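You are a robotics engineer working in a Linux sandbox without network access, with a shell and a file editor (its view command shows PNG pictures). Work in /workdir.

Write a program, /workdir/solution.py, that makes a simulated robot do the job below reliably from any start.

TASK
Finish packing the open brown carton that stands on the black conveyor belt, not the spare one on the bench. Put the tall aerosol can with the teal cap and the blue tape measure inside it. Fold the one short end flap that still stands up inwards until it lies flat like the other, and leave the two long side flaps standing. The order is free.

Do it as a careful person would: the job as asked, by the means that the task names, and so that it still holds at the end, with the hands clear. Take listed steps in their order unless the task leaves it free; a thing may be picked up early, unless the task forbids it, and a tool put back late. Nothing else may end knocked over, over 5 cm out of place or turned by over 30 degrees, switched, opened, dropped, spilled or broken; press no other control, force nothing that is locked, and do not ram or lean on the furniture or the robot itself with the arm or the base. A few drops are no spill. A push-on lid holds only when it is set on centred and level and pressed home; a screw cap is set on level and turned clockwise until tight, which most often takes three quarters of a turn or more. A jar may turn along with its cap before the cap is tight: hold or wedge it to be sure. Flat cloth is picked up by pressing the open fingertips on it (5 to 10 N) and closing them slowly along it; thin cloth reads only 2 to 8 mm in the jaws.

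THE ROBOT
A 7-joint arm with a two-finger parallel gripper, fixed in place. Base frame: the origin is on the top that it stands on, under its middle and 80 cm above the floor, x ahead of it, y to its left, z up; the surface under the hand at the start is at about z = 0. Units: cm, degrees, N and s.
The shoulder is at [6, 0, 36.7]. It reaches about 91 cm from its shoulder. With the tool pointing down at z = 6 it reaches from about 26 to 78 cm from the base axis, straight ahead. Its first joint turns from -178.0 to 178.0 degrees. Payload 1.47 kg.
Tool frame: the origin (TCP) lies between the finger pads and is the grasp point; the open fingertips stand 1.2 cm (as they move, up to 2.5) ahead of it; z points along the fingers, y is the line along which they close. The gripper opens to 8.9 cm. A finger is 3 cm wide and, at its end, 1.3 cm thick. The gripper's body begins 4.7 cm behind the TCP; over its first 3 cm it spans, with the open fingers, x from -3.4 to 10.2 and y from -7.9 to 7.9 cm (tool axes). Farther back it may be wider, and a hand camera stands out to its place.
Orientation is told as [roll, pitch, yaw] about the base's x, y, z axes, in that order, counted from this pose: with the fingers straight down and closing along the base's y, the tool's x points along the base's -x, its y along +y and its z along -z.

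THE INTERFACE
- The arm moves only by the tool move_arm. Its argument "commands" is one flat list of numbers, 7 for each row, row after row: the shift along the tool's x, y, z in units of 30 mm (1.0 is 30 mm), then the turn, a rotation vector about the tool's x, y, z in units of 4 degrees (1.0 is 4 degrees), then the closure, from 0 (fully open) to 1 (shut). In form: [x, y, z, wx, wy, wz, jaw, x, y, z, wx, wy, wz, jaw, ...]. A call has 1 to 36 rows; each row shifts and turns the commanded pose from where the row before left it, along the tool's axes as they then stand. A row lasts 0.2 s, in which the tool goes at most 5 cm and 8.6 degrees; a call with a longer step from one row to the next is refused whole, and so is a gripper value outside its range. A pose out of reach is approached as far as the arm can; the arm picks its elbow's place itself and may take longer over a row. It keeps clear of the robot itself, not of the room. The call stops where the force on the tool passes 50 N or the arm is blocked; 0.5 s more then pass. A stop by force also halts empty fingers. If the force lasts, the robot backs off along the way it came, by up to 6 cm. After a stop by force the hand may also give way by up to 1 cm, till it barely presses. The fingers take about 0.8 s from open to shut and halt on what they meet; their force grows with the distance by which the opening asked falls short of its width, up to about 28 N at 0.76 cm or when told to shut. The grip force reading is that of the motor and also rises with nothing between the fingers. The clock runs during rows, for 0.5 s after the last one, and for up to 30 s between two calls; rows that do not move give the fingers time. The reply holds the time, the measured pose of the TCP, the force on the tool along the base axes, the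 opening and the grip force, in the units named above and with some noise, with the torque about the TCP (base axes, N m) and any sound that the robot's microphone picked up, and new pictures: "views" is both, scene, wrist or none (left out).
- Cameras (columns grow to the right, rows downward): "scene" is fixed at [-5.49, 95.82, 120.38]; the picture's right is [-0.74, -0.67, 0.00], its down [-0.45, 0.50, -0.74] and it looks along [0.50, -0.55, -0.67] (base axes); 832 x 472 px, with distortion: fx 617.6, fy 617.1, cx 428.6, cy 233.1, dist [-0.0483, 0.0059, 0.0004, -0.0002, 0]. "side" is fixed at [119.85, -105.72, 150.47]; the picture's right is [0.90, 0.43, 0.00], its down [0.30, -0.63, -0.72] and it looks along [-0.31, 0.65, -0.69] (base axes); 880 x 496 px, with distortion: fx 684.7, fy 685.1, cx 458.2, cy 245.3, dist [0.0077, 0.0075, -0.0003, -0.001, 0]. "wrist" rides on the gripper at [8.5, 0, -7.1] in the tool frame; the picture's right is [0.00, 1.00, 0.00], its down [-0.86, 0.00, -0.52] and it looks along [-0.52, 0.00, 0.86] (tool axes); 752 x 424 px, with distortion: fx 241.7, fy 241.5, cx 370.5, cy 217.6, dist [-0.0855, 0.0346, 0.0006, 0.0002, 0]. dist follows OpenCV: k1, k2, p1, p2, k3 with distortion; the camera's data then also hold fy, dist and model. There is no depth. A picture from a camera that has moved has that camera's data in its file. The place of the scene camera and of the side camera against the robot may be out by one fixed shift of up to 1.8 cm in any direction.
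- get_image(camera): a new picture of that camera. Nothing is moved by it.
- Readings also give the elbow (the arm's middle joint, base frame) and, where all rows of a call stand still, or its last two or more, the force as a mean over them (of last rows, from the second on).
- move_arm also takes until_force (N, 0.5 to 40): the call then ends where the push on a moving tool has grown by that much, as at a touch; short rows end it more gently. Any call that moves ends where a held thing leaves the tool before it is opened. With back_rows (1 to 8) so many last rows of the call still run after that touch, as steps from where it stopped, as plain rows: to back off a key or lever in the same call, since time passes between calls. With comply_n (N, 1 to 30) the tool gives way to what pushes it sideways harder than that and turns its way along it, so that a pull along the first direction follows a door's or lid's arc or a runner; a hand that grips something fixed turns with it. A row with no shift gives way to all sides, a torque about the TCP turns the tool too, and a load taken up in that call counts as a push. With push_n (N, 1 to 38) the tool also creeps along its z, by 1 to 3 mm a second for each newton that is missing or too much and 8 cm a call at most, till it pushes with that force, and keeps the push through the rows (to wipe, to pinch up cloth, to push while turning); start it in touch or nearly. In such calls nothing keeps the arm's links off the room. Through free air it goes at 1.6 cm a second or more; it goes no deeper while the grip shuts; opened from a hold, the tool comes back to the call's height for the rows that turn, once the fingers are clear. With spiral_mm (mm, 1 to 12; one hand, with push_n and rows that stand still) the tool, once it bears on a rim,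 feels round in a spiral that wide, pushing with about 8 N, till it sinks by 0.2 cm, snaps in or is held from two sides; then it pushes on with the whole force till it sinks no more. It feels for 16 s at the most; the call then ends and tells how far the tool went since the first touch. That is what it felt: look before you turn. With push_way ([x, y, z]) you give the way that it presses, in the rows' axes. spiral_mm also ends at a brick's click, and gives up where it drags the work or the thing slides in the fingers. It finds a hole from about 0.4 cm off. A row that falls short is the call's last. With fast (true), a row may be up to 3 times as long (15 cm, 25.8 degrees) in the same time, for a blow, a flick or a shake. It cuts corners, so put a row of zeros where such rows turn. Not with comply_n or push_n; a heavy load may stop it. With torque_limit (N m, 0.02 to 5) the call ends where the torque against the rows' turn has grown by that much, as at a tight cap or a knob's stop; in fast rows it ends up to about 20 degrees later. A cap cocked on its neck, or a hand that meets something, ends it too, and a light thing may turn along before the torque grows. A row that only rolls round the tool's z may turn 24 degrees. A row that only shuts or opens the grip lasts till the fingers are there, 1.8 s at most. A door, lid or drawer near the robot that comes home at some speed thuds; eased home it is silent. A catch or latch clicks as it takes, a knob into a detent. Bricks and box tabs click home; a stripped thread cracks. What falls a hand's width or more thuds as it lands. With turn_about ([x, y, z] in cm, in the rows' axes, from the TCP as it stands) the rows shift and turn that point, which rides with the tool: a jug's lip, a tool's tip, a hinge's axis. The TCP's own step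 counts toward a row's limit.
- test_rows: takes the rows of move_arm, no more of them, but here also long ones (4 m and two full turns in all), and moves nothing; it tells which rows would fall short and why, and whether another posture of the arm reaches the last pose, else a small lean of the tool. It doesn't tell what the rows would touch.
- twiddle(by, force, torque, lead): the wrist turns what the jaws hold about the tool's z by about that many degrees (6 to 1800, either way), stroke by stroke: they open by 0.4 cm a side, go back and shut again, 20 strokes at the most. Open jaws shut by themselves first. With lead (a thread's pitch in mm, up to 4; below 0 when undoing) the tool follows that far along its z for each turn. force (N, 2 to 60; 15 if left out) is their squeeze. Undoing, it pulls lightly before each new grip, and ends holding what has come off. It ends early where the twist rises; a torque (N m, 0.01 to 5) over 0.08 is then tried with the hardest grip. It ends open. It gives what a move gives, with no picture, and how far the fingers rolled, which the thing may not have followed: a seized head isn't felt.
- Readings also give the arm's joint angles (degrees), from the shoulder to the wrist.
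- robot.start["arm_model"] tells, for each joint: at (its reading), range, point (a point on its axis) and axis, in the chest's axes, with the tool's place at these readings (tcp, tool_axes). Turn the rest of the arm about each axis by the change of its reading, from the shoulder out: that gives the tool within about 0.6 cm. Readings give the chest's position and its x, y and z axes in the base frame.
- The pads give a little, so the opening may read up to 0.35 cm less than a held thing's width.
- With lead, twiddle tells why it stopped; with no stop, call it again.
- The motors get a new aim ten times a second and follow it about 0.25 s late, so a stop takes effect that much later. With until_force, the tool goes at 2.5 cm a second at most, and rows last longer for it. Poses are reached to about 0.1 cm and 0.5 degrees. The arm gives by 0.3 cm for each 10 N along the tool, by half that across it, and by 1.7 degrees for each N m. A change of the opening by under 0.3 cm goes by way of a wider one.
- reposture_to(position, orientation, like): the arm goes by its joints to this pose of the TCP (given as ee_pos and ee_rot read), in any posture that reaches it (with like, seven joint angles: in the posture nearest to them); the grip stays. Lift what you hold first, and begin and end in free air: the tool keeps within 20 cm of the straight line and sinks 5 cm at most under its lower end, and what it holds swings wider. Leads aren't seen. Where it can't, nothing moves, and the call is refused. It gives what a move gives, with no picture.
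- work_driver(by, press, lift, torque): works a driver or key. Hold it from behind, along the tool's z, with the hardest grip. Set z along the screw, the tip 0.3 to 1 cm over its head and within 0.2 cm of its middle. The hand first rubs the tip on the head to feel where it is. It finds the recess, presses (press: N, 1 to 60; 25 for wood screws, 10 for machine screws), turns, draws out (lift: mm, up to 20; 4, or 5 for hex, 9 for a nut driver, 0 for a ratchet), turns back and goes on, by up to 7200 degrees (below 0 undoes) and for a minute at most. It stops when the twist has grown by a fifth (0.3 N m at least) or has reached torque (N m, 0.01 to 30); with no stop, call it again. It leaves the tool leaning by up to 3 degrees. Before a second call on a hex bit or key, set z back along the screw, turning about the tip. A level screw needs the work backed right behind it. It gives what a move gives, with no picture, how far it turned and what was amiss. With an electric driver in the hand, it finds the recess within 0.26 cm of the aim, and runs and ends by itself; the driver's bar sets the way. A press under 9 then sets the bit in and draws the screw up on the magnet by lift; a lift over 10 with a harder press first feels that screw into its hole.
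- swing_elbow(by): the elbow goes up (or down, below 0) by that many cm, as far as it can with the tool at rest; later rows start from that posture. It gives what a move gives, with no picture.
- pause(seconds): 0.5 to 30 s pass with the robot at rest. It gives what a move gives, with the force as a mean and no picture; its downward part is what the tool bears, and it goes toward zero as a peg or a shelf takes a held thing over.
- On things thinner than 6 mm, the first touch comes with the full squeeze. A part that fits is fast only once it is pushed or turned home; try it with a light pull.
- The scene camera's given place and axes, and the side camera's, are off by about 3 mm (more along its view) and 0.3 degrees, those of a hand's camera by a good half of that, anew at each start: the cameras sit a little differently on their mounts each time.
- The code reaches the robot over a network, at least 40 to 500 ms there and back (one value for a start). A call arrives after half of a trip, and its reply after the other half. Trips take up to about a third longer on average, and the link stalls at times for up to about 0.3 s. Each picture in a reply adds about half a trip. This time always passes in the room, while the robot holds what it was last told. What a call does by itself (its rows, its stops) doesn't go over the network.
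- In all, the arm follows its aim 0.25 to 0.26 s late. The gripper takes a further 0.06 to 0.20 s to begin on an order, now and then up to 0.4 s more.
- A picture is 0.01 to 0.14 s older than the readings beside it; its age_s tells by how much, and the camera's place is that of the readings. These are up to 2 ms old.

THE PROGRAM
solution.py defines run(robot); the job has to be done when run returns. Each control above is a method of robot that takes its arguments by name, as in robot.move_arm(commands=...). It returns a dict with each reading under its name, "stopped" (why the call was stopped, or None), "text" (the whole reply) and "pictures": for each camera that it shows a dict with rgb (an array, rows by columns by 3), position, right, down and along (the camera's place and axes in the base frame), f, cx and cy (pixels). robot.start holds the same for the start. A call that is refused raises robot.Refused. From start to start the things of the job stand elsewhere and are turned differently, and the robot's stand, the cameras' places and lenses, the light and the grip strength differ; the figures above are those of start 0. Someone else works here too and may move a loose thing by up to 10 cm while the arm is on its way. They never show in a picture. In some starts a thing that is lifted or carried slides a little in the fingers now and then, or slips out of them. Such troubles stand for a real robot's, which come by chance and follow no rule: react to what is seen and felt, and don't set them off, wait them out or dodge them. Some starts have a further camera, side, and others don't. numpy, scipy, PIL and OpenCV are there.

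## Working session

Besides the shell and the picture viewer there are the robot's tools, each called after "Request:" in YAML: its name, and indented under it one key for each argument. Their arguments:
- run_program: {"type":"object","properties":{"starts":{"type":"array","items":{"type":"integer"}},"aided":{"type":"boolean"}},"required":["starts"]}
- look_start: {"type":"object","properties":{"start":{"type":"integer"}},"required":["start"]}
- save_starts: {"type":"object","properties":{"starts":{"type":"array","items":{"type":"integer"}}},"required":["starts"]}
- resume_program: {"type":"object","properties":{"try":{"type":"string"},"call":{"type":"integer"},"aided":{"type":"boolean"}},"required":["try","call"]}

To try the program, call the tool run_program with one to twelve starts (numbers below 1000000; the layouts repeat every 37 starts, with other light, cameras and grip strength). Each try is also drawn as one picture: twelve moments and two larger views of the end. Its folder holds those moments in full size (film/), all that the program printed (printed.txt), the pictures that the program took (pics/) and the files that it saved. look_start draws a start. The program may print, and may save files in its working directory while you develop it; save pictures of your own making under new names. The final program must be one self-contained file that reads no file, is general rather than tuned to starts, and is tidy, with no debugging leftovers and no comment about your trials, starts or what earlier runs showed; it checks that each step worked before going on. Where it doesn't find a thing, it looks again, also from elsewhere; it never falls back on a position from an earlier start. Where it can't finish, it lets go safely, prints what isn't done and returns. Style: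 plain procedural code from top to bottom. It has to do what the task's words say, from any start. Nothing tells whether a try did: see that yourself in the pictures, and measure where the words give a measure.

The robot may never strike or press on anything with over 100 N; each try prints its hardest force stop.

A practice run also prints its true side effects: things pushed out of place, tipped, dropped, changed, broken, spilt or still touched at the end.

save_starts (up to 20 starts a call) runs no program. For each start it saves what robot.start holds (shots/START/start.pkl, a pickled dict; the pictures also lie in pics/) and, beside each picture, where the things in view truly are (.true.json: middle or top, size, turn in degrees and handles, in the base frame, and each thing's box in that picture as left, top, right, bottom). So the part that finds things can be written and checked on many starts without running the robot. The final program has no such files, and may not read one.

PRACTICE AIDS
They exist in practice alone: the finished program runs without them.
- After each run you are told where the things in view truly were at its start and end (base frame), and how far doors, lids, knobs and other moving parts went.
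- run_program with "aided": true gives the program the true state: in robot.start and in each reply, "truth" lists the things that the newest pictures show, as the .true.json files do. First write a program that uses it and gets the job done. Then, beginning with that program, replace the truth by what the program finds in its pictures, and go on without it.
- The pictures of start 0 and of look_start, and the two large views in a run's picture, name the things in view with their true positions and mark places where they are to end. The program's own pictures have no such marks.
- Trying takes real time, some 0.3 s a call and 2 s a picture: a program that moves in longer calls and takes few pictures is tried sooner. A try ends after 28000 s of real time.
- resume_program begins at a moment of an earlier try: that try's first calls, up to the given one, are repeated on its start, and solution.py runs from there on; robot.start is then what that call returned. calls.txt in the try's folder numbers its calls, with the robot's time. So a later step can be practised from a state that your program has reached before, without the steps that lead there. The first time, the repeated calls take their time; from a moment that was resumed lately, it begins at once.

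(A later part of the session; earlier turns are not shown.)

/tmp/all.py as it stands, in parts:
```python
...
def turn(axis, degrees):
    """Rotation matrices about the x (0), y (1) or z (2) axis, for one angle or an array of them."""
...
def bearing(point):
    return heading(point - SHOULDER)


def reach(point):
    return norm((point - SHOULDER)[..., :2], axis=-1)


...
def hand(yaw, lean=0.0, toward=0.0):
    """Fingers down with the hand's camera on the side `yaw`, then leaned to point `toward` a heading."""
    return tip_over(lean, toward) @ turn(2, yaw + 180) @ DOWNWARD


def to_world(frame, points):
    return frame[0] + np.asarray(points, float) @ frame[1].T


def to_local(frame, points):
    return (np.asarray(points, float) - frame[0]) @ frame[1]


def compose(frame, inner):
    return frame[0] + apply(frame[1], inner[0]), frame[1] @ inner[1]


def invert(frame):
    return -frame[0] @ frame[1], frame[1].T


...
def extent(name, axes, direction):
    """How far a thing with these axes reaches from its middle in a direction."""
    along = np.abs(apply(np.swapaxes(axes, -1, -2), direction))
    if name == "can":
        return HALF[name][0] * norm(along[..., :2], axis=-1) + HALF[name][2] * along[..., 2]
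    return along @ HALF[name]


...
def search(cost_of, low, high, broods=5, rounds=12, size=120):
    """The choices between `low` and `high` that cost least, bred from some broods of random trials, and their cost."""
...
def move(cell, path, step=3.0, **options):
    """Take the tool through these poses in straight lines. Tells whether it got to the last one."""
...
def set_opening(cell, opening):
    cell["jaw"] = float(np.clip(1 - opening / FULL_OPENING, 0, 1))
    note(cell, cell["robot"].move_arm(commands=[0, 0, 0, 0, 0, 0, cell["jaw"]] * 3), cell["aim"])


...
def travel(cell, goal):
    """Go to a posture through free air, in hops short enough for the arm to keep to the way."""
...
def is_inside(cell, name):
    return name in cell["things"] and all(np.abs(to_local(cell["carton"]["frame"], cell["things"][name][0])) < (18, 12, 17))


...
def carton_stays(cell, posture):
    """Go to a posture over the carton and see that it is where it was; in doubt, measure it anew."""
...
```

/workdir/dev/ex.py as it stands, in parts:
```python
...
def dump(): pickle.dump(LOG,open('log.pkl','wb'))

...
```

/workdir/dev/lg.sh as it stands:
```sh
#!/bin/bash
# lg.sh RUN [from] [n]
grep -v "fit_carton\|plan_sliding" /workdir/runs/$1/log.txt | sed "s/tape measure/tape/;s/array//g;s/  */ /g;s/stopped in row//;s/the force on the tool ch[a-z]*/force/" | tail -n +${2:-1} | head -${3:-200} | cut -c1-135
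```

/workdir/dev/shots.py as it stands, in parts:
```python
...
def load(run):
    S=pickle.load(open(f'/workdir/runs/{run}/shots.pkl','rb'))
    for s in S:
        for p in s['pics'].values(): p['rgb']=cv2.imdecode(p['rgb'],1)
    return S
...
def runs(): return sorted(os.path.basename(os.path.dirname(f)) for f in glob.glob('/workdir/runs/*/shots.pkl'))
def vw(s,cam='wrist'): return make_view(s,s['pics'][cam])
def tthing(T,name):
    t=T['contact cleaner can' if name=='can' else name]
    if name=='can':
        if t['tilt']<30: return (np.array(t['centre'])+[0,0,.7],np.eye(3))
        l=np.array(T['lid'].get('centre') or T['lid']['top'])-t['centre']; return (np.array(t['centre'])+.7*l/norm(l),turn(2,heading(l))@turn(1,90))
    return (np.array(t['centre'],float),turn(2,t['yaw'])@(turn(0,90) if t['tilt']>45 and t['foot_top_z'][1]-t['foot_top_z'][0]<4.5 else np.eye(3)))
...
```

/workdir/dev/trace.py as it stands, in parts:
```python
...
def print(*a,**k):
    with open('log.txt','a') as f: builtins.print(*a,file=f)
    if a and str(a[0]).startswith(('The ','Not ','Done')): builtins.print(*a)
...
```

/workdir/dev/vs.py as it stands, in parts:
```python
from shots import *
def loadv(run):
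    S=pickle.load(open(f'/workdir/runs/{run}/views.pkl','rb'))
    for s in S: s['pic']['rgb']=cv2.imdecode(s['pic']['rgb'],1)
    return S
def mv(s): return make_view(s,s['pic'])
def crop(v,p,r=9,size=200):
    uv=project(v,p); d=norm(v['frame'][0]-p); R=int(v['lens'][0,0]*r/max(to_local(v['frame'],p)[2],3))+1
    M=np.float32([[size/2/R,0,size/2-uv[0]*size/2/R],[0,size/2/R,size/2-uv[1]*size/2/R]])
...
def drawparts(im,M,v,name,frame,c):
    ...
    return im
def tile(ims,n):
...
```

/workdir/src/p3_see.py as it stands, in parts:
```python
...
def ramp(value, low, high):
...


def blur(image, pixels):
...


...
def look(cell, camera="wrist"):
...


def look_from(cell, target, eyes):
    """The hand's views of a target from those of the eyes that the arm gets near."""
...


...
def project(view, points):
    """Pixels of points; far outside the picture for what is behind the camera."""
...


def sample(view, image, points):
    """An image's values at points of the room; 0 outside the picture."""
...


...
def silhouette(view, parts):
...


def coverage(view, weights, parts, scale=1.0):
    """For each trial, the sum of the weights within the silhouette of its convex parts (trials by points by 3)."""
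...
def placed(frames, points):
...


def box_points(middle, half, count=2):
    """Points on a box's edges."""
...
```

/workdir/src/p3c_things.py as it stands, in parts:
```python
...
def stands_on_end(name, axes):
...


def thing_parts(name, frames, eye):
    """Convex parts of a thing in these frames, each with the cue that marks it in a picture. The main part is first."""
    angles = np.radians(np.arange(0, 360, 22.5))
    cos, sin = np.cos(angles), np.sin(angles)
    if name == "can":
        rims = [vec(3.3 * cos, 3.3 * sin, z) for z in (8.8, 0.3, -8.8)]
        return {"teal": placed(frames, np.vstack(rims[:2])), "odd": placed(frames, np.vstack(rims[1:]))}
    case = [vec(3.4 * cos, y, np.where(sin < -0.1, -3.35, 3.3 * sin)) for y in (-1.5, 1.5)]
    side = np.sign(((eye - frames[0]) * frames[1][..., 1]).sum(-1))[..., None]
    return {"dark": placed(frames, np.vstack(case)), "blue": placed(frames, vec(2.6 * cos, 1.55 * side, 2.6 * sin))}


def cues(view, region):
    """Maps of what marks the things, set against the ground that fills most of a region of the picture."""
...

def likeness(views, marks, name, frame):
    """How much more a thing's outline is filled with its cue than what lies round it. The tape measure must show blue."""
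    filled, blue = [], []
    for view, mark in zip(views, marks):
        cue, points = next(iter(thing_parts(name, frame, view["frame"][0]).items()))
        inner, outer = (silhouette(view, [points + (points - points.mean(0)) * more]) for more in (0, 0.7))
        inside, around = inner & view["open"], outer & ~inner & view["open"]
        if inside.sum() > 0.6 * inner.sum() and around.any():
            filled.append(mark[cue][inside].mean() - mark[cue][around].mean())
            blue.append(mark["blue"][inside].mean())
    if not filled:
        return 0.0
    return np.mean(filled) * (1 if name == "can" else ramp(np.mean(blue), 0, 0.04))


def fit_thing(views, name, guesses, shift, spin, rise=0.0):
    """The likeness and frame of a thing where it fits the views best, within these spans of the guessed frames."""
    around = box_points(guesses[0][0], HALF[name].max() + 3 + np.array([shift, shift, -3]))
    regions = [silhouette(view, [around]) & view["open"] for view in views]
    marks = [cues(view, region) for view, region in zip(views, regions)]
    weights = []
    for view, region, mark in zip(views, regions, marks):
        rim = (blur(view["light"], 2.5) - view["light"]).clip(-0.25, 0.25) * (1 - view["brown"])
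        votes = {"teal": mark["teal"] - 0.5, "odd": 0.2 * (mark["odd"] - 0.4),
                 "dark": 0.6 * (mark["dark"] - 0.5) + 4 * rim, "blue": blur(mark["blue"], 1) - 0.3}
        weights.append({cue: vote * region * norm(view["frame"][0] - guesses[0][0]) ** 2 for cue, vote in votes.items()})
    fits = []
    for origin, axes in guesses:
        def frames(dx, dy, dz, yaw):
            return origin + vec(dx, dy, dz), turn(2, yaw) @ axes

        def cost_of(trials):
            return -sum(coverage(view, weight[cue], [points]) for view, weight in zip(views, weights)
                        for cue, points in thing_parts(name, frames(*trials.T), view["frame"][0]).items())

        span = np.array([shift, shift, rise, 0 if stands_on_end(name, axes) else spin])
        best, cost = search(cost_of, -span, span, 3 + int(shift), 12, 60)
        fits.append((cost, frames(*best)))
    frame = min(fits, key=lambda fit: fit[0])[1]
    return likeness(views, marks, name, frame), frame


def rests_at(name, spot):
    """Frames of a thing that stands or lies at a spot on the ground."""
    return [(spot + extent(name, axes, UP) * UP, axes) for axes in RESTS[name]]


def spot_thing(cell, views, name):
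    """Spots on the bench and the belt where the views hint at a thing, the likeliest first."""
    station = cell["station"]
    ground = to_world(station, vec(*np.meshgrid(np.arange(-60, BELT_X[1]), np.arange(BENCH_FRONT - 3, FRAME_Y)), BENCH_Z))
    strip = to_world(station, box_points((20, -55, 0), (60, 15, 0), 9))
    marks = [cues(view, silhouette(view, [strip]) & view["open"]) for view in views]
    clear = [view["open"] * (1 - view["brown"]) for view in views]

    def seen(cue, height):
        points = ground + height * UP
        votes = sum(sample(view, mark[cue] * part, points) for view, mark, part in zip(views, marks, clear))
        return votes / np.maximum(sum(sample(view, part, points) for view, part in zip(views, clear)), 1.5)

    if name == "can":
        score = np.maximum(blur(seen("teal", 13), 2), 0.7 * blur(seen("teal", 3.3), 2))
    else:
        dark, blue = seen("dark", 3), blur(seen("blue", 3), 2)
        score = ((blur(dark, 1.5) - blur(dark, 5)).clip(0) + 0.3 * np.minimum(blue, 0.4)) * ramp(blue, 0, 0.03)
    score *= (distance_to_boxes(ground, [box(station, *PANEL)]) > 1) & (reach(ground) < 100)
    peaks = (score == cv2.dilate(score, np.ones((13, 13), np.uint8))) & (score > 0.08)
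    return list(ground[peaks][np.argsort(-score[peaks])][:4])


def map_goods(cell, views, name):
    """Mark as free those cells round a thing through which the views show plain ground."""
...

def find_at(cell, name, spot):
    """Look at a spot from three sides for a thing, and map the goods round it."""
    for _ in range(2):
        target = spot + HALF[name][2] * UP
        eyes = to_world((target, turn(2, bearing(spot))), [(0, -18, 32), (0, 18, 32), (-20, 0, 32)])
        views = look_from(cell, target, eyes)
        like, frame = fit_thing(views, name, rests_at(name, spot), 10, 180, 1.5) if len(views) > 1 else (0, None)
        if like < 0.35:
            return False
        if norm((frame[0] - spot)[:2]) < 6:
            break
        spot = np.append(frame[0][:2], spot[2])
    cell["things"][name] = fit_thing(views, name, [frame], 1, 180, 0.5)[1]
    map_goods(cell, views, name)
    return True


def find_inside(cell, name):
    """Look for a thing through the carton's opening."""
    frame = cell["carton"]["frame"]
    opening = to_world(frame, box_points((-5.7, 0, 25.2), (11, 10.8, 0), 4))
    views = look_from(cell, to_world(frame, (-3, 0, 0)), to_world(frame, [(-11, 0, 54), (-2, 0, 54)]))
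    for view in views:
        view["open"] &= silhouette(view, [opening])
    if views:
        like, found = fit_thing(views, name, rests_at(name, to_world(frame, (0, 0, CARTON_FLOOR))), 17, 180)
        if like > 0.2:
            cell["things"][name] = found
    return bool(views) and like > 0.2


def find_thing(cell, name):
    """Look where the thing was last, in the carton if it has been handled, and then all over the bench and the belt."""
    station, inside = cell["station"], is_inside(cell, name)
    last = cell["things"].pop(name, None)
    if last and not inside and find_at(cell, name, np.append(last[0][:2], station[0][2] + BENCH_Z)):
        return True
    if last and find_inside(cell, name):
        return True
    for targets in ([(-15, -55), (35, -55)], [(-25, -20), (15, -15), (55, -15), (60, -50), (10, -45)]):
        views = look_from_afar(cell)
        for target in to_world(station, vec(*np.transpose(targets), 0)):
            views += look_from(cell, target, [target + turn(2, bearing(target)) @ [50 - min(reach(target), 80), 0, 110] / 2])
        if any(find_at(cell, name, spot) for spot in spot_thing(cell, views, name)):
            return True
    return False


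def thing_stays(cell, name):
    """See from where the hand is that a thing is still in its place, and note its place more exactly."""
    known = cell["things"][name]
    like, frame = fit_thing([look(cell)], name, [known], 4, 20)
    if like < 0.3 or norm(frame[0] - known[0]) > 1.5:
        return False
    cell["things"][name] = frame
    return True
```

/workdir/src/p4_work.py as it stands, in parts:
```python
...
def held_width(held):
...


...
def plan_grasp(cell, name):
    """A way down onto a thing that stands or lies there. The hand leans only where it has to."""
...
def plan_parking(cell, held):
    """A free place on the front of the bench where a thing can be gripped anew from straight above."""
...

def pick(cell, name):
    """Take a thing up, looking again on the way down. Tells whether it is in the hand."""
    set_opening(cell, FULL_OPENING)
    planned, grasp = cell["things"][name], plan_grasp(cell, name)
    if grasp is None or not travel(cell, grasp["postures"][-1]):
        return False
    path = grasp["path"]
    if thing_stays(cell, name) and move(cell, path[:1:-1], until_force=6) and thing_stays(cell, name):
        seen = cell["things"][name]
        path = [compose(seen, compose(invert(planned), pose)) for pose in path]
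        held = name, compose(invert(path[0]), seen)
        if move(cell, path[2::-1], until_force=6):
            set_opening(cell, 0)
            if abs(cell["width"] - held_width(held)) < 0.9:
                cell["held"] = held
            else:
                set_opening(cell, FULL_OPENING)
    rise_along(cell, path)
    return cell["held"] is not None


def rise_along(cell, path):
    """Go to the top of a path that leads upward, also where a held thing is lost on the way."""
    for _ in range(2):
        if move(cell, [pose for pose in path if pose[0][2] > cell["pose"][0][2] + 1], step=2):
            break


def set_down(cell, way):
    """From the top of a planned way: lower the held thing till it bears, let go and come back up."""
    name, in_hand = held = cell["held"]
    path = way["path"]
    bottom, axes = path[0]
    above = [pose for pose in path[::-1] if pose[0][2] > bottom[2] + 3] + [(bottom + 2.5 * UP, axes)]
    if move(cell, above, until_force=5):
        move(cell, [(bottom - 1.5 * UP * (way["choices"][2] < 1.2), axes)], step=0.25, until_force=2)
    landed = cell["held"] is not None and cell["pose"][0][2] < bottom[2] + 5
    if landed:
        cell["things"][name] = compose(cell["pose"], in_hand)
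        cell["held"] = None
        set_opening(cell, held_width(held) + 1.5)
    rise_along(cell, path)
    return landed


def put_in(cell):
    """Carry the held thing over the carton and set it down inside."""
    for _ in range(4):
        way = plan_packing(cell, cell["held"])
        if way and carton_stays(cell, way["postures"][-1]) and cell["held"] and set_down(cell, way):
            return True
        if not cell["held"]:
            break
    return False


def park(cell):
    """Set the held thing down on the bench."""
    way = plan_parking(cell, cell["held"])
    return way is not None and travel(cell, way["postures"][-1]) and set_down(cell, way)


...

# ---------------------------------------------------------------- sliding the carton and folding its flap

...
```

View /workdir/m/ink1.png

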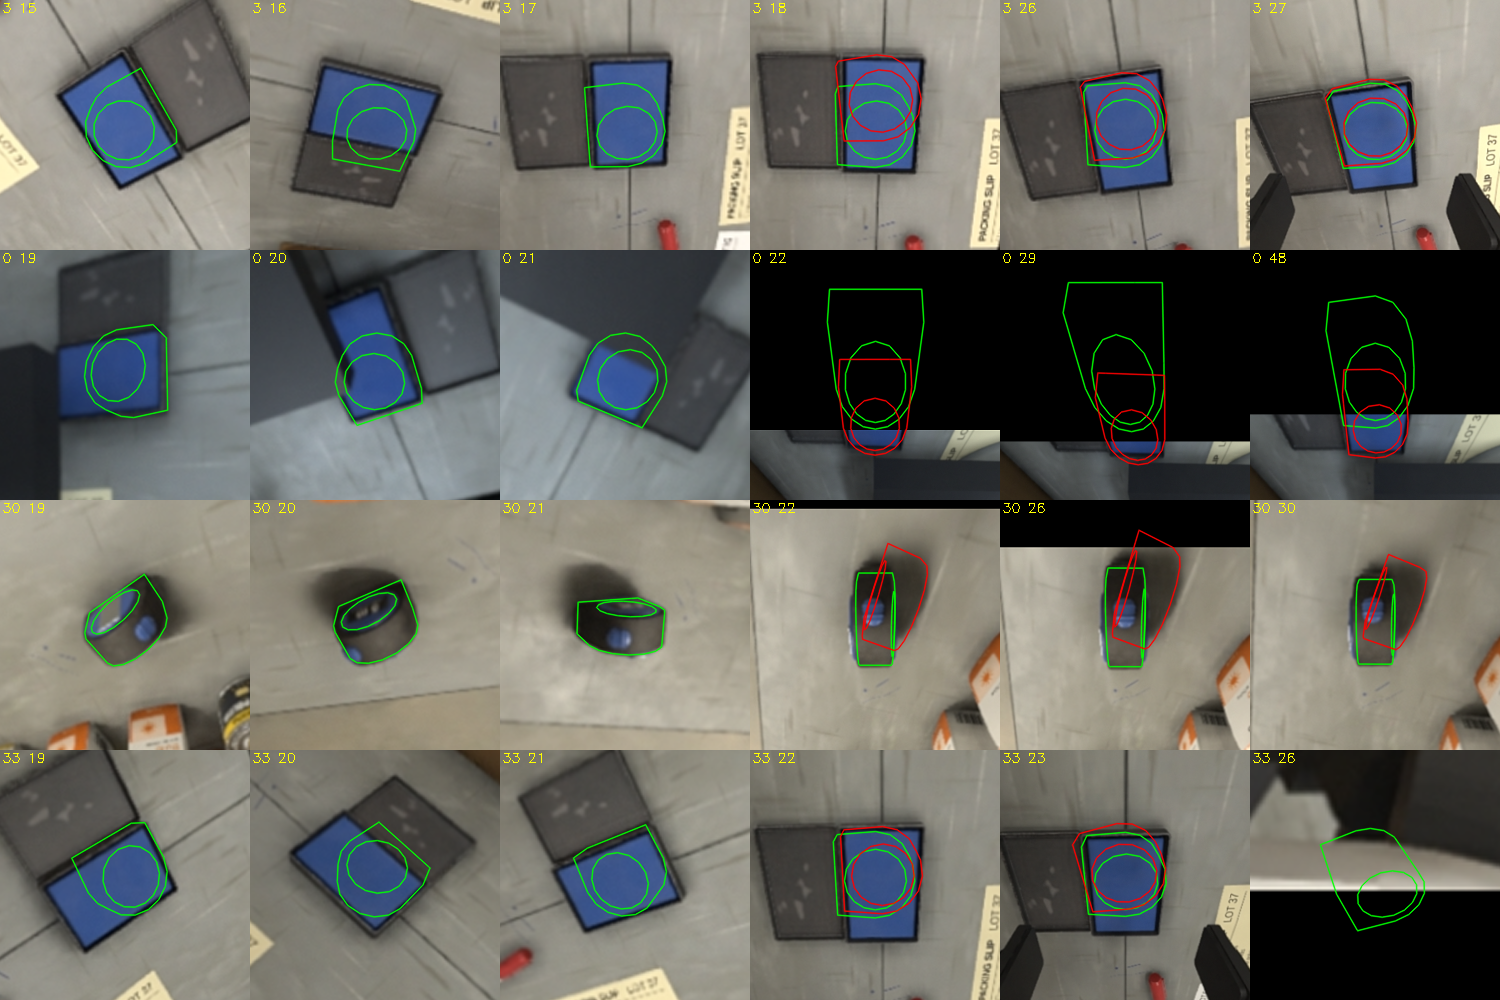

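```bash
cd /workdir/dev; export OMP_NUM_THREADS=1 OPENBLAS_NUM_THREADS=1; python - <<'EOF'
from vs import *
ims=[];D=[]
for r in runs():
    S=load(r)
    got=[]
    for i,s in enumerate(S):
        if 'wrist' not in s['pics'] or 'tape measure' not in (s.get('T') or {}): continue
        p=s['pics']['wrist']; f=tthing(s['T'],'tape measure')
        d=norm(np.array(p['position'])-f[0])
        if d<48 and not s['held']:
            v=vw(s); uv=project(v,f[0])
            if 20<uv[0]<730 and 20<uv[1]<400 and v['open'][int(uv[1]),int(uv[0])]: got.append((i,d,s['tag'] if 'tag' in s else ''))
    print(r,[(i,int(d),t) for i,d,t in got])
print(S[0].keys())
EOF
```

```text
009_start0 [(7, 39, 'find tape measure'), (8, 24, 'check tape measure')]
009_start3 [(4, 39, 'find tape measure'), (5, 26, 'check tape measure')]
010_start1 [(4, 39, 'find tape measure'), (5, 24, 'check tape measure'), (6, 38, 'find tape measure'), (7, 26, 'check tape measure'), (8, 39, 'find tape measure'), (9, 25, 'check tape measure')]
010_start10 [(7, 39, 'find tape measure'), (8, 26, 'check tape measure'), (9, 39, 'find tape measure'), (10, 39, 'find tape measure'), (11, 39, 'find tape measure'), (12, 39, 'find tape measure'), (13, 38, 'find tape measure'), (14, 39, 'find tape measure'), (15, 39, 'find tape measure'), (17, 46, 'check can')]
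010_start12 [(4, 39, 'find tape measure'), (5, 26, 'check tape measure')]
010_start2 [(7, 39, 'find tape measure'), (8, 25, 'check tape measure')]
010_start20 [(10, 39, 'find tape measure'), (11, 26, 'check tape measure')]
010_start23 [(7, 39, 'find tape measure'), (8, 26, 'check tape measure')]
010_start30 [(7, 39, 'find tape measure'), (8, 26, 'check tape measure')]
010_start33 [(4, 39, 'find tape measure'), (5, 26, 'check tape measure')]
010_start34 [(4, 39, 'find tape measure'), (5, 26, 'check tape measure')]
010_start4 [(4, 39, 'find tape measure'), (5, 26, 'check tape measure')]
010_start6 [(4, 39, 'find tape measure'), (5, 26, 'check tape measure')]
010_start9 [(4, 39, 'find tape measure'), (5, 26, 'check tape measure')]
dict_keys(['tag', 'pics', 'T', 'new', 'joints', 'width', 'held'])
```

```bash
cd /workdir/dev; export OMP_NUM_THREADS=1 OPENBLAS_NUM_THREADS=1; python - <<'EOF'
from vs import *
ims=[];DS=[]
for r in runs():
    S=load(r)
    for i,s in enumerate(S):
        if s['tag'] in('find tape measure','check tape measure') and not s['held'] and 'wrist' in s['pics'] and i<12:
            if r=='010_start10' and i>9: continue
            f=tthing(s['T'],'tape measure'); v=vw(s)
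            DS.append(dict(run=r,i=i,tag=s['tag'],pic=s['pics']['wrist'],joints=s['joints'],width=s['width'],held=None,f=f,T=s['T']))
            im,M=crop(v,f[0],6,190); drawparts(im,M,v,'tape measure',f,(0,255,0))
            for x in (1,):
                uv=project(v,to_world(f,[(0,0,3.35),(3.6,0,3.35)]))@M[:,:2].T+M[:,2]; cv2.line(im,tuple(np.int32(uv[0])),tuple(np.int32(uv[1])),(0,0,255),1)
            cv2.putText(im,f'{r[9:]} {i}',(2,12),0,.45,(0,255,255),1); ims.append(im)
cv2.imwrite('/workdir/m/btn1.png',tile(ims,8)); pickle.dump(DS,open('/workdir/m/tapes.pkl','wb'))
EOF
```

```text
(no output)
```

View /workdir/m/btn1.png

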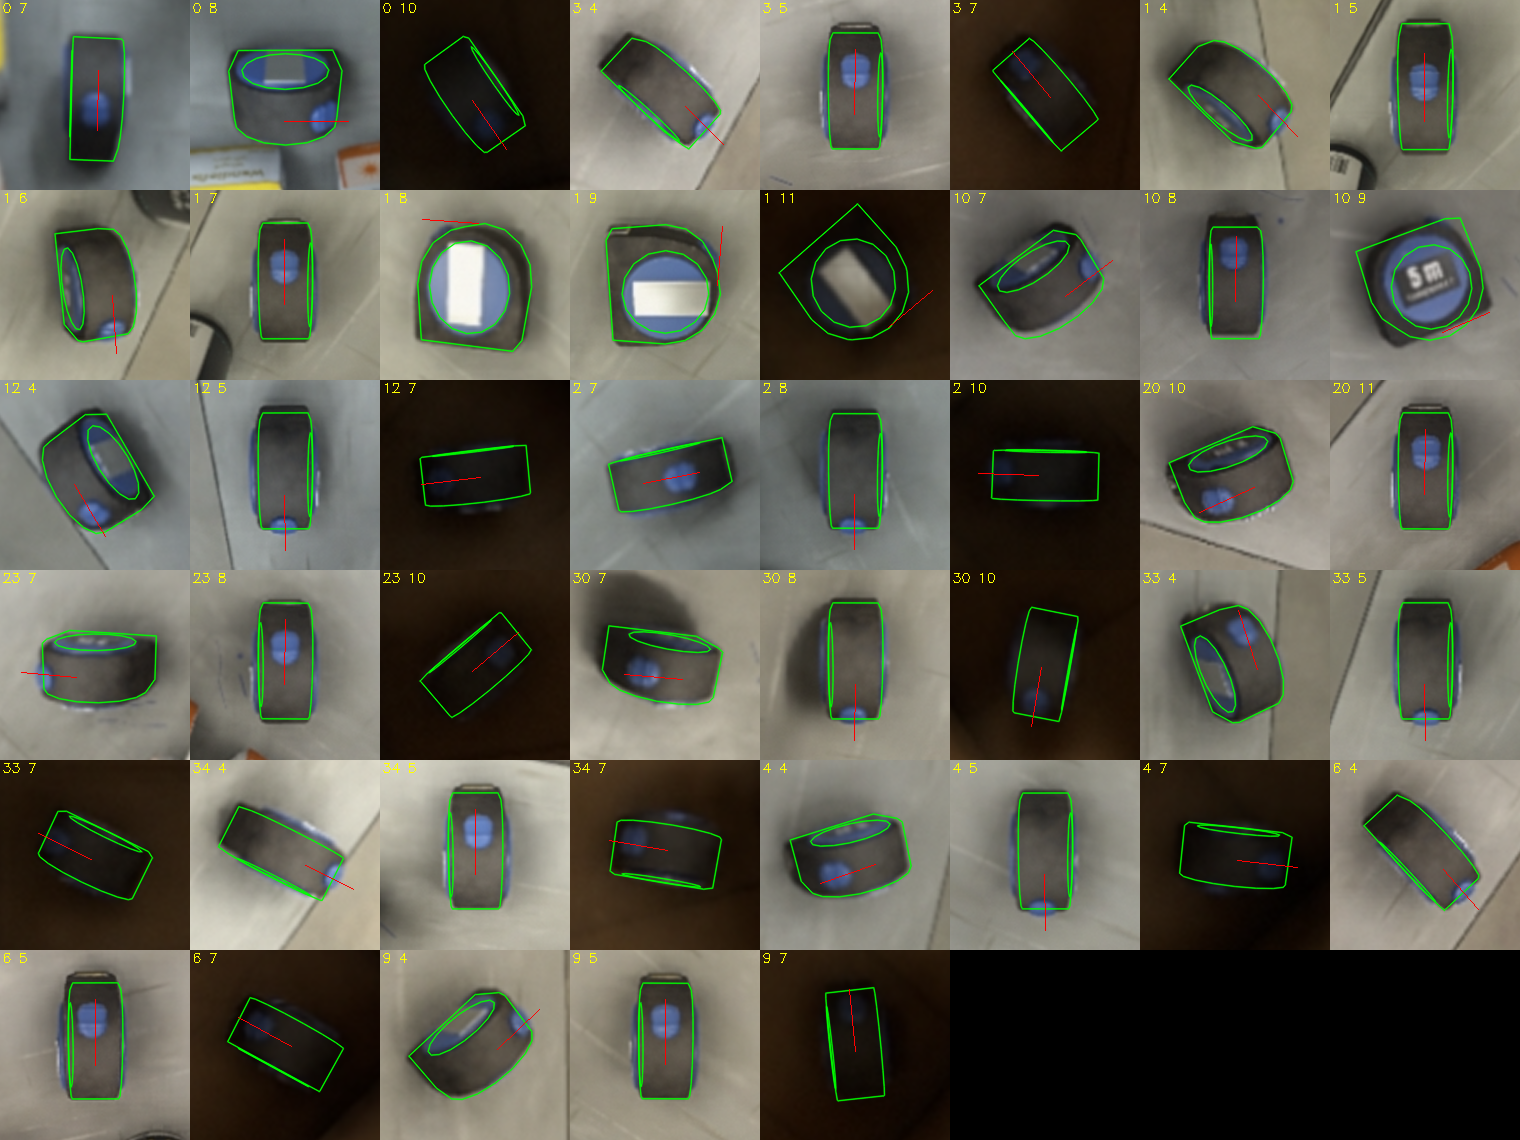

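```bash
cd /workdir/dev; export OMP_NUM_THREADS=1 OPENBLAS_NUM_THREADS=1; python - <<'EOF'
from vs import *
DS=pickle.load(open('/workdir/m/tapes.pkl','rb'))
V=[(mv(s),s['f']) for s in DS if abs(s['f'][1][2,2])>.7 and s['f'][0][2]<4 and np.median(mv(s)['light'])>3.8]
print(len(V))
X,Z=np.meshgrid(np.arange(0,4,.2),np.arange(1,4.4,.2))
acc=np.mean([sample(v,blur(v['blue'],1.5),to_world(f,vec(X,0,Z))) for v,f in V],0)
np.set_printoptions(precision=2)
i=np.unravel_index(acc.argmax(),acc.shape); print(X[i],Z[i],acc.max())
EOF
```

```text
30
2.2 2.8 0.9800418
```

```bash
cd /workdir; python - <<'EOF'
import re
p='src/p3c_things.py'; s=open(p).read()
s=s.replace('''    return {"dark": placed(frames, np.vstack(case)), "blue": placed(frames, vec(2.6 * cos, 1.55 * side, 2.6 * sin))}
''','''    button = np.vstack([vec(2.2 + 0.7 * cos, 0.8 * sin, 2.8 - 0.6 * cos), [(2.5, 0, 3.1), (1.9, 0, 2.5)]])
    return {"dark": placed(frames, np.vstack(case)), "blue": placed(frames, vec(2.6 * cos, 1.55 * side, 2.6 * sin)),
            "button": placed(frames, button)}
''')
s=s.replace('''    """How much more a thing's outline is filled with its cue than what lies round it. The tape measure must show blue."""
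    filled, blue = [], []''','''    """How much more a thing's outline is filled with its cue than what lies round it.

    The tape measure must also show blue, but only in part, and none that runs on beyond its outline.
    """
    filled, blue, spilt = [], [], []''')
s=s.replace('''            blue.append(mark["blue"][inside].mean())
    if not filled:
        return 0.0
    return np.mean(filled) * (1 if name == "can" else ramp(np.mean(blue), 0, 0.04))
''','''            blue.append(mark["blue"][inside].mean())
            spilt.append(mark["blue"][around].sum() / inside.sum())
    if not filled or name == "can":
        return np.mean(filled or 0)
    DBG[:] = np.mean(filled), np.mean(blue), np.mean(spilt)
    return np.mean(filled) * ramp(np.mean(blue), 0, 0.04)
DBG = np.zeros(3)
''')
s=s.replace('''"blue": blur(mark["blue"], 1) - 0.3}''','''"blue": blur(mark["blue"], 1) - 0.3,
                 "button": 2 * blur(mark["blue"], 1) - 0.3}''')
open(p,'w').write(s)
EOF
cd dev; export OMP_NUM_THREADS=1 OPENBLAS_NUM_THREADS=1; cat > t6.py <<'EOF'
from vs import *
np.set_printoptions(precision=2)
N='tape measure'
DS=pickle.load(open('/workdir/m/tapes.pkl','rb'))
S=loadv('012_start30')
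for i in (22,26,30,34): DS.append(dict(S[i],run='012_start30',i=i,tag='check',f=tthing(S[i]['T'],N)))
for s in DS:
    if not s['tag'].startswith('check'): continue
    v=mv(s); f=s['f']
    ln,g=fit_thing([v],N,[f],0.5,5); d=DBG.copy(); lf,h=fit_thing([v],N,[f],4,20)
    o=[]
    for sh in [(2,0,0),(0,2,0),(0,-2,0),(-3,0,0),(0,4,0),(0,-4,0)]:
        o.append(fit_thing([v],N,[(to_world(f,sh),f[1])],0.5,5)[0])
    print(s['run'][9:],s['i'],'near %.2f far %.2f'%(ln,lf),d,to_local(f,h[0]),np.array(o))
for r,idx in [('012_start3',[15,16,17]),('012_start0',[19,20,21]),('012_start0',[30,31,32]),('012_start30',[19,20,21]),('012_start33',[19,20,21])]:
    S=loadv(r); f=S[idx[0]+3]['things'].get(N) or S[idx[0]-1]['things'][N]
    l,g=fit_thing([mv(S[i]) for i in idx],N,rests_at(N,f[0]*[1,1,0]),10,180,1.5); print(r,l,DBG,g[0]-tthing(S[idx[0]]['T'],N)[0])
EOF
python t6.py
```

```text
0 8 near 0.50 far 0.54 [0.5  0.27 0.  ] [0.02 0.11 0.  ] [0.36 0.4  0.24 0.11 0.06 0.06]
3 5 near 0.63 far 0.66 [0.63 0.16 0.06] [0.17 0.04 0.  ] [ 0.54  0.32  0.28  0.08 -0.03 -0.02]
1 5 near 0.66 far 0.69 [0.66 0.17 0.07] [-0.23  0.2   0.  ] [ 0.52  0.24  0.3   0.25 -0.07 -0.04]
1 7 near 0.75 far 0.78 [0.75 0.16 0.08] [-0.17  0.11  0.  ] [ 0.54  0.24  0.31  0.28 -0.07 -0.05]
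1 9 near 0.65 far 0.66 [0.65 0.28 0.01] [-0.12  0.   -0.03] [0.47 0.59 0.59 0.19 0.49 0.5 ]
10 8 near 0.68 far 0.66 [0.68 0.16 0.07] [0.46 0.31 0.  ] [ 0.58  0.4   0.17  0.26 -0.04 -0.05]
12 5 near 0.64 far 0.66 [0.64 0.06 0.11] [-0.2  -0.03  0.  ] [ 0.36  0.39  0.26  0.47 -0.01 -0.01]
2 8 near 0.53 far 0.62 [0.53 0.07 0.11] [-0.11 -0.06  0.  ] [ 0.27  0.3   0.24  0.23 -0.07  0.01]
20 11 near 0.58 far 0.62 [0.58 0.18 0.07] [0.1  0.13 0.  ] [ 0.51  0.3   0.33  0.13 -0.04 -0.02]
23 8 near 0.66 far 0.71 [0.66 0.15 0.08] [-0.18  0.05  0.  ] [ 0.51  0.33  0.32  0.2  -0.08 -0.05]
30 8 near 0.50 far 0.49 [0.5  0.05 0.13] [-0.03 -0.6   0.  ] [ 0.23  0.22  0.55  0.17 -0.05  0.36]
33 5 near 0.66 far 0.68 [0.66 0.07 0.1 ] [-0.09  0.17  0.  ] [ 0.41  0.41  0.2   0.31 -0.02 -0.04]
34 5 near 0.61 far 0.61 [0.61 0.15 0.07] [ 0.14 -0.07  0.  ] [ 0.36  0.24  0.28  0.12 -0.   -0.03]
4 5 near 0.73 far 0.73 [0.73 0.06 0.08] [ 0.02 -0.07  0.  ] [ 0.46  0.34  0.28  0.26 -0.07 -0.02]
6 5 near 0.62 far 0.60 [0.62 0.17 0.07] [ 0.28 -0.03  0.  ] [ 0.56  0.37  0.23 -0.01  0.   -0.07]
9 5 near 0.79 far 0.79 [0.79 0.15 0.08] [0.17 0.07 0.  ] [ 0.6   0.33  0.32  0.29 -0.07 -0.05]
30 22 near 0.53 far 0.52 [0.53 0.15 0.05] [ 0.14 -0.08  0.  ] [ 0.59  0.27  0.36  0.16 -0.04  0.09]
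30 26 near 0.46 far 0.47 [0.46 0.16 0.03] [0.08 0.14 0.  ] [ 0.5   0.21  0.31  0.17 -0.05  0.04]
30 30 near 0.52 far 0.53 [0.52 0.15 0.05] [ 0.19 -0.1   0.  ] [ 0.58  0.27  0.42  0.15 -0.04  0.05]
30 34 near 0.52 far 0.52 [0.52 0.15 0.05] [ 0.15 -0.04  0.  ] [ 0.57  0.26  0.43  0.15 -0.04  0.05]
012_start3 0.47182772 [0.47 0.81 0.45] [-54.97   0.75  -0.59]
012_start0 0.5681968 [0.57 0.77 0.24] [-56.52  31.55  -1.87]
012_start0 0.5491127 [0.55 0.75 0.24] [-56.51  31.56  -1.79]
012_start30 0.5731456 [0.57 0.21 0.01] [-0.12 -0.29 -0.43]
012_start33 0.57969457 [0.58 0.86 0.41] [-45.05  14.4   -2.58]
```

```bash
cd /workdir; python - <<'EOF'
p='src/p3c_things.py'; s=open(p).read()
a=s.index('def likeness('); b=s.index('def rests_at(')
s=s[:a]+'''def likeness(views, marks, name, frame):
    """How much more a thing's outline is filled with its cue than what lies round it; None where it is out of sight.

    The tape measure must also show some blue, but not a whole patch of it.
    """
    filled, blue = [], []
    for view, mark in zip(views, marks):
        cue, points = next(iter(thing_parts(name, frame, view["frame"][0]).items()))
        inner, outer = (silhouette(view, [points + (points - points.mean(0)) * more]) for more in (0, 0.7))
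        inside, around = inner & view["open"], outer & ~inner & view["open"]
        if inside.sum() > 0.6 * cv2.contourArea(cv2.convexHull(project(view, points))) > 0 and around.any():
            filled.append(mark[cue][inside].mean() - mark[cue][around].mean())
            blue.append([mark["blue"][part].sum() / inside.sum() for part in (inside, inside | around)])
    if not filled:
        return None
    within, with_surround = np.mean(blue, 0)
    return np.mean(filled) * (1 if name == "can" else ramp(within, 0, 0.04) * ramp(with_surround, 0.8, 0.55))


def fit_thing(views, name, guesses, shift, spin):
    """The likeness and frame of a thing where it fits the views best, within these spans of the guessed frames."""
    around = box_points(guesses[0][0], HALF[name].max() + 3 + np.array([shift, shift, -3]))
    regions = [silhouette(view, [around]) & view["open"] for view in views]
    marks = [cues(view, region) for view, region in zip(views, regions)]
    weights = []
    for view, region, mark in zip(views, regions, marks):
        rim = (blur(view["light"], 2.5) - view["light"]).clip(-0.25, 0.25) * (1 - view["brown"])
        blue = blur(mark["blue"], 1)
        votes = {"teal": mark["teal"] - 0.5, "odd": 0.2 * (mark["odd"] - 0.4),
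                 "dark": 0.6 * (mark["dark"] - 0.5) + 4 * rim, "blue": blue - 0.3, "button": 2 * blue - 0.3}
        weights.append({cue: vote * region * norm(view["frame"][0] - guesses[0][0]) ** 2 for cue, vote in votes.items()})
    fits = []
    for origin, axes in guesses:
        def frames(dx, dy, yaw):
            return origin + vec(dx, dy, 0), turn(2, yaw) @ axes

        def cost_of(trials):
            return -sum(coverage(view, weight[cue], [points]) for view, weight in zip(views, weights)
                        for cue, points in thing_parts(name, frames(*trials.T), view["frame"][0]).items())

        span = np.array([shift, shift, 0 if stands_on_end(name, axes) else spin])
        best, cost = search(cost_of, -span, span, 3 + int(shift), 12, 60)
        fits.append((cost, frames(*best)))
    frame = min(fits, key=lambda fit: fit[0])[1]
    return likeness(views, marks, name, frame), frame


'''+s[b:]
open(p,'w').write(s)
EOF
grep -n "thud\|heard" runs/012_start*/log.txt | cut -c1-260 | head -20; grep -n "thud" runs/012_start3/calls.txt | head; bash dev/lg.sh 012_start0 | grep -n -A12 "pick \['can'\]" | head -60
```

```text
runs/012_start0/log.txt:143:   ! t 738.5 stopped in row 27: the force on the tool chan at [35.96, 44.05, 28.08] aim [35.8 44.  27.7] F [-0.3, 0.4, 1.4] w 0.02 ['heard: thud']
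runs/012_start3/log.txt:135:   ! t 649.7 stopped in row 29: the force on the tool chan at [31.02, 27.08, 27.13] aim [30.9 27.  27.1] F [-0.4, -0.5, 1.7] w 0.01 ['heard: thud']
runs/012_start3/log.txt:136:   ! t 652.1  at [30.97, 27.06, 28.13] aim [31.  27.1 28.1] F [0.5, 0.7, -0.4] w 0.01 ['heard: thud']
runs/012_start30/log.txt:150:   ! t 678.9 stopped in row 26: the force on the tool chan at [34.77, 37.08, 28.05] aim [34.8 37.  27.7] F [-0.2, 0.8, 1.5] w 0.03 ['heard: thud']
runs/012_start33/log.txt:47:   ! t 259.3  at [38.76, 26.86, 6.7] aim [38.8 26.9  6.7] F [0.2, 0.0, -0.8] w 7.24 ['heard: thud']
runs/012_start33/log.txt:80:   ! t 439.7  at [44.82, 32.14, 27.95] aim [44.8 32.2 28.1] F [-0.1, 0.7, -0.2] w 0.0 ['heard: thud']
89: [537] pick ['can'] -> True 34s
90- [537] plan_parking [] -> ('cost -2.2', ([ 23. , 6.9, 0. , -102.3, -3. , -12.4, 8.6])) 2s
91- ! t 556.8  15: force at [67.7, -18.77, 14.65] aim [ 67.7 -18.8 13.7] F [-0.2, 0.1, -2.7] w 6.53 []
92- [561] set_down [] -> True 20s
93- [561] park [] -> True 36s
94- [578] fit_thing ['can', 10, 180] -> 0.738 2s
95- [578] fit_thing ['can', 1, 180] -> 0.740 0s
96- [578] find_at ['can'] -> True at [ 67.1 -18.5 8.2] up [0. 0. 1.] err [-0. -0. -0.6] 0 17s
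97- [584] plan_grasp ['can'] -> ('cost 1.8', ([-28.6, 0. , 0. ])) 1s
98- [591] fit_thing ['can', 4, 20] -> 0.894 0s
99- [591] thing_stays ['can'] -> True at [ 66.9 -18.3 8.2] up [0. 0. 1.] err [-0.2 0.2 -0.6] 0 2s
100- [598] fit_thing ['can', 4, 20] -> 0.933 0s
101- [598] thing_stays ['can'] -> True at [ 66.7 -18.3 8.2] up [0. 0. 1.] err [-0.4 0.2 -0.6] 0 2s
--
104: [611] pick ['can'] -> False 27s
105- [624] fit_thing ['can', 10, 180] -> 0.752 2s
106- [624] fit_thing ['can', 1, 180] -> 0.752 0s
107- [624] find_at ['can'] -> True at [ 67.4 -18.2 8.2] up [0. 0. 1.] err [ 0.1 -0.1 -0.6] 0 17s
108- [631] plan_grasp ['can'] -> ('cost 1.8', ([-5.9, -0. , 0.1])) 1s
109- [637] fit_thing ['can', 4, 20] -> 0.906 0s
110- [637] thing_stays ['can'] -> True at [ 67.1 -17.9 8.2] up [0. 0. 1.] err [-0.2 0.2 -0.6] 0 2s
111- [645] fit_thing ['can', 4, 20] -> 0.949 0s
112- [645] thing_stays ['can'] -> True at [ 67. -18. 8.2] up [0. 0. 1.] err [-0.3 0.1 -0.6] 0 2s
113: [656] pick ['can'] -> True 28s
114- [656] plan_packing [] -> ('cost -2.9', ([ 0.2, 2.3, 0. , -98.9, -3.1, 51.8, 18.9])) 2s
115- [665] carton_stays [] -> True at [-0.2 4. ] 9 [-0.8 -0.8 1.2] err 0.2 [ 0.5 1.2 -1.8] 15s
116- ! t 687.0  13: force at [38.63, 51.24, 15.12] aim [38.5 51.2 13.8] F [0.2, -0.4, -2.5] w 6.61 []
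117- [694] set_down [] -> True 44s
118- [694] put_in [] -> True 60s
119- [701] fit_thing ['can', 17, 180] -> 0.879 1s
120- [701] find_inside ['can'] -> True at [39.3 50.5 10.2] up [0. 0. 1.] err [0.1 0.1 0. ] 0 7s
121-[701] pack ['can'] -> None 285s
122- [701] plan_fold [] -> ('cost -1.6', ([ -4.1, 8.5, 115.5, 0. , 35. , 0. ])) 2s
123- [721] carton_stays [] -> True at [-0.2 4. ] 9 [-0.8 -0.8 1.2] err 0.2 [ 0.5 1.2 -1.8] 7s
124- ! t 738.5  27: force at [35.96, 44.05, 28.08] aim [35.8 44. 27.7] F [-0.3, 0.4, 1.4] w 0.02 ['heard: thud']
125- [757] find_carton [] -> True at [-0.2 4.3] 9 [ 0.7 -1.8 89.7] err 0.4 [ 2. 0.2 -0.4] 19s
```

```bash
cd /workdir; python - <<'EOF'
p='src/p3c_things.py'; s=open(p).read()
s=s.replace('''        score = ((blur(dark, 1.5) - blur(dark, 5)).clip(0) + 0.3 * np.minimum(blue, 0.4)) * ramp(blue, 0, 0.03)
''','''        score = ((blur(dark, 1.5) - blur(dark, 5)).clip(0) + 0.3 * np.minimum(blue, 0.4)) * ramp(blue, 0, 0.03)
        score *= ramp(cv2.dilate(blue, np.ones((15, 15), np.uint8)), 0.75, 0.55)
''')
a=s.index('def find_at('); b=s.index('def find_inside(')
s=s[:a]+'''def find_at(cell, name, spot):
    """Look at a spot on the belt or the bench from three sides for a thing, and map the goods round it."""
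    for _ in range(2):
        spot = ground_under(cell["station"], spot)
        target = spot + HALF[name][2] * UP
        eyes = to_world((target, turn(2, bearing(spot))), [(0, -18, 32), (0, 18, 32), (-20, 0, 32)])
        views = look_from(cell, target, eyes)
        like, frame = fit_thing(views, name, rests_at(name, spot), 10, 180) if len(views) > 1 else (None, None)
        if (like or 0) < 0.35:
            return False
        spot, off_centre = frame[0], norm((frame[0] - spot)[:2])
        if off_centre < 6:
            break
    middle = ground_under(cell["station"], spot) + extent(name, frame[1], UP) * UP
    cell["things"][name] = fit_thing(views, name, [(middle, frame[1])], 1, 180)[1]
    map_goods(cell, views, name)
    return True


'''+s[b:]
s=s.replace('''def rests_at(name, spot):''','''def ground_under(station, point):
    x, y, _ = to_local(station, point)
    return to_world(station, (x, y, 0 if x > BELT_X[0] and abs(y) < FRAME_Y else BENCH_Z))


def rests_at(name, spot):''')
s=s.replace('''    if views:
        like, found = fit_thing(views, name, rests_at(name, to_world(frame, (0, 0, CARTON_FLOOR))), 17, 180)
        if like > 0.2:
            cell["things"][name] = found
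    return bool(views) and like > 0.2
''','''    rests = rests_at(name, to_world(frame, (0, 0, CARTON_FLOOR)))
    like, found = fit_thing(views, name, rests, 17, 180) if views else (None, None)
    if (like or 0) < 0.2:
        return False
    cell["things"][name] = found
    return True
''')
s=s.replace('find_at(cell, name, np.append(last[0][:2], station[0][2] + BENCH_Z))','find_at(cell, name, last[0])')
a=s.index('def thing_stays(')
s=s[:a]+'''def thing_stays(cell, name):
    """See from where the hand is that a thing has not left its place, if that place is in sight."""
    known, views = cell["things"][name], [look(cell)]
    if fit_thing(views, name, [known], 0, 0)[0] is None:
        return True
    like, frame = fit_thing(views, name, [known], 4, 20)
    return (like or 0) > 0.3 and norm(frame[0] - known[0]) < 1.0
'''
open(p,'w').write(s)

p='src/p4_work.py'; s=open(p).read()
a=s.index('def pick('); b=s.index('def rise_along(')
s=s[:a]+'''def pick(cell, name, watchful):
    """Take a thing up; if `watchful`, see on the way down that it stays. Gives the way taken if it is in the hand."""
    set_opening(cell, FULL_OPENING)
    grasp = plan_grasp(cell, name)
    if grasp is None or not travel(cell, grasp["postures"][-1]):
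        return None
    path = grasp["path"]
    held = name, compose(invert(path[0]), cell["things"][name])
    if all((not watchful or thing_stays(cell, name)) and move(cell, stage, until_force=6)
           for stage in (path[:1:-1], path[1::-1])):
        set_opening(cell, 0)
        if abs(cell["width"] - held_width(held)) < 0.9:
            cell["held"] = held
        else:
            set_opening(cell, FULL_OPENING)
    rise_along(cell, path)
    return cell["held"] and grasp


'''+s[b:]
s=s.replace('''def set_down(cell, way):
    """From the top of a planned way: lower the held thing till it bears, let go and come back up."""
    name, in_hand = held = cell["held"]
    path = way["path"]
''','''def set_down(cell, path, beyond=1.5):
    """From the top of a path: lower the held thing till it bears or is so far beyond the end, let go and come back up."""
    name, in_hand = held = cell["held"]
''')
s=s.replace('''bottom - 1.5 * UP * (way["choices"][2] < 1.2)''','''bottom - beyond * UP''')
s=s.replace('''        if way and carton_stays(cell, way["postures"][-1]) and cell["held"] and set_down(cell, way):
            return True
        if not cell["held"]:
            break
    return False
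''','''        if way and carton_stays(cell, way["postures"][-1]) and cell["held"]:
            set_down(cell, way["path"], 1.5 if way["choices"][2] < 1.2 else 0)
        if not cell["held"]:
            break
''')
a=s.index('def park('); b=s.index('# ---------------------------------------------------------------- sliding')
s=s[:a]+'''def park(cell, grasp):
    """Set the held thing down on a free part of the bench, or else back where it was taken."""
    for way in (plan_parking(cell, cell["held"]), grasp, grasp):
        if way and cell["held"] and travel(cell, way["postures"][-1]):
            set_down(cell, way["path"])


def pack(cell, name):
    """Get one thing into the carton; where it is missed or lost on the way, look for it and start anew."""
    missing = 0
    for tries_left in range(9, -1, -1):
        before = cell["things"].get(name)
        set_opening(cell, FULL_OPENING)
        if not find_thing(cell, name):
            missing += 1
            if missing < 2:
                continue
        if missing == 2 or is_inside(cell, name) or not tries_left:
            return
        grasp = pick(cell, name, watchful=before is None or norm(before[0] - cell["things"][name][0]) > 0.6)
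        leaning = cell["pose"][1][2, 2] > -np.cos(np.radians(10))
        if grasp and not (leaning and reach(cell["things"][name][0]) > 68):
            put_in(cell)
        if cell["held"]:
            park(cell, grasp)
        if cell["held"]:
            return


'''+s[b:]
open(p,'w').write(s)
EOF
sed -n '/^def rise_along/,/^# ------/p' src/p4_work.py
```

```text
def rise_along(cell, path):
    """Go to the top of a path that leads upward, also where a held thing is lost on the way."""
    for _ in range(2):
        if move(cell, [pose for pose in path if pose[0][2] > cell["pose"][0][2] + 1], step=2):
            break


def set_down(cell, path, beyond=1.5):
    """From the top of a path: lower the held thing till it bears or is so far beyond the end, let go and come back up."""
    name, in_hand = held = cell["held"]
    bottom, axes = path[0]
    above = [pose for pose in path[::-1] if pose[0][2] > bottom[2] + 3] + [(bottom + 2.5 * UP, axes)]
    if move(cell, above, until_force=5):
        move(cell, [(bottom - beyond * UP, axes)], step=0.25, until_force=2)
    landed = cell["held"] is not None and cell["pose"][0][2] < bottom[2] + 5
    if landed:
        cell["things"][name] = compose(cell["pose"], in_hand)
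        cell["held"] = None
        set_opening(cell, held_width(held) + 1.5)
    rise_along(cell, path)
    return landed


def put_in(cell):
    """Carry the held thing over the carton and set it down inside."""
    for _ in range(4):
        way = plan_packing(cell, cell["held"])
        if way and carton_stays(cell, way["postures"][-1]) and cell["held"]:
            set_down(cell, way["path"], 1.5 if way["choices"][2] < 1.2 else 0)
        if not cell["held"]:
            break


def park(cell, grasp):
    """Set the held thing down on a free part of the bench, or else back where it was taken."""
    for way in (plan_parking(cell, cell["held"]), grasp, grasp):
        if way and cell["held"] and travel(cell, way["postures"][-1]):
            set_down(cell, way["path"])


def pack(cell, name):
    """Get one thing into the carton; where it is missed or lost on the way, look for it and start anew."""
    missing = 0
    for tries_left in range(9, -1, -1):
        before = cell["things"].get(name)
        set_opening(cell, FULL_OPENING)
        if not find_thing(cell, name):
            missing += 1
            if missing < 2:
                continue
        if missing == 2 or is_inside(cell, name) or not tries_left:
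            return
        grasp = pick(cell, name, watchful=before is None or norm(before[0] - cell["things"][name][0]) > 0.6)
        leaning = cell["pose"][1][2, 2] > -np.cos(np.radians(10))
        if grasp and not (leaning and reach(cell["things"][name][0]) > 68):
            put_in(cell)
        if cell["held"]:
            park(cell, grasp)
        if cell["held"]:
            return


# ---------------------------------------------------------------- sliding the carton and folding its flap
```

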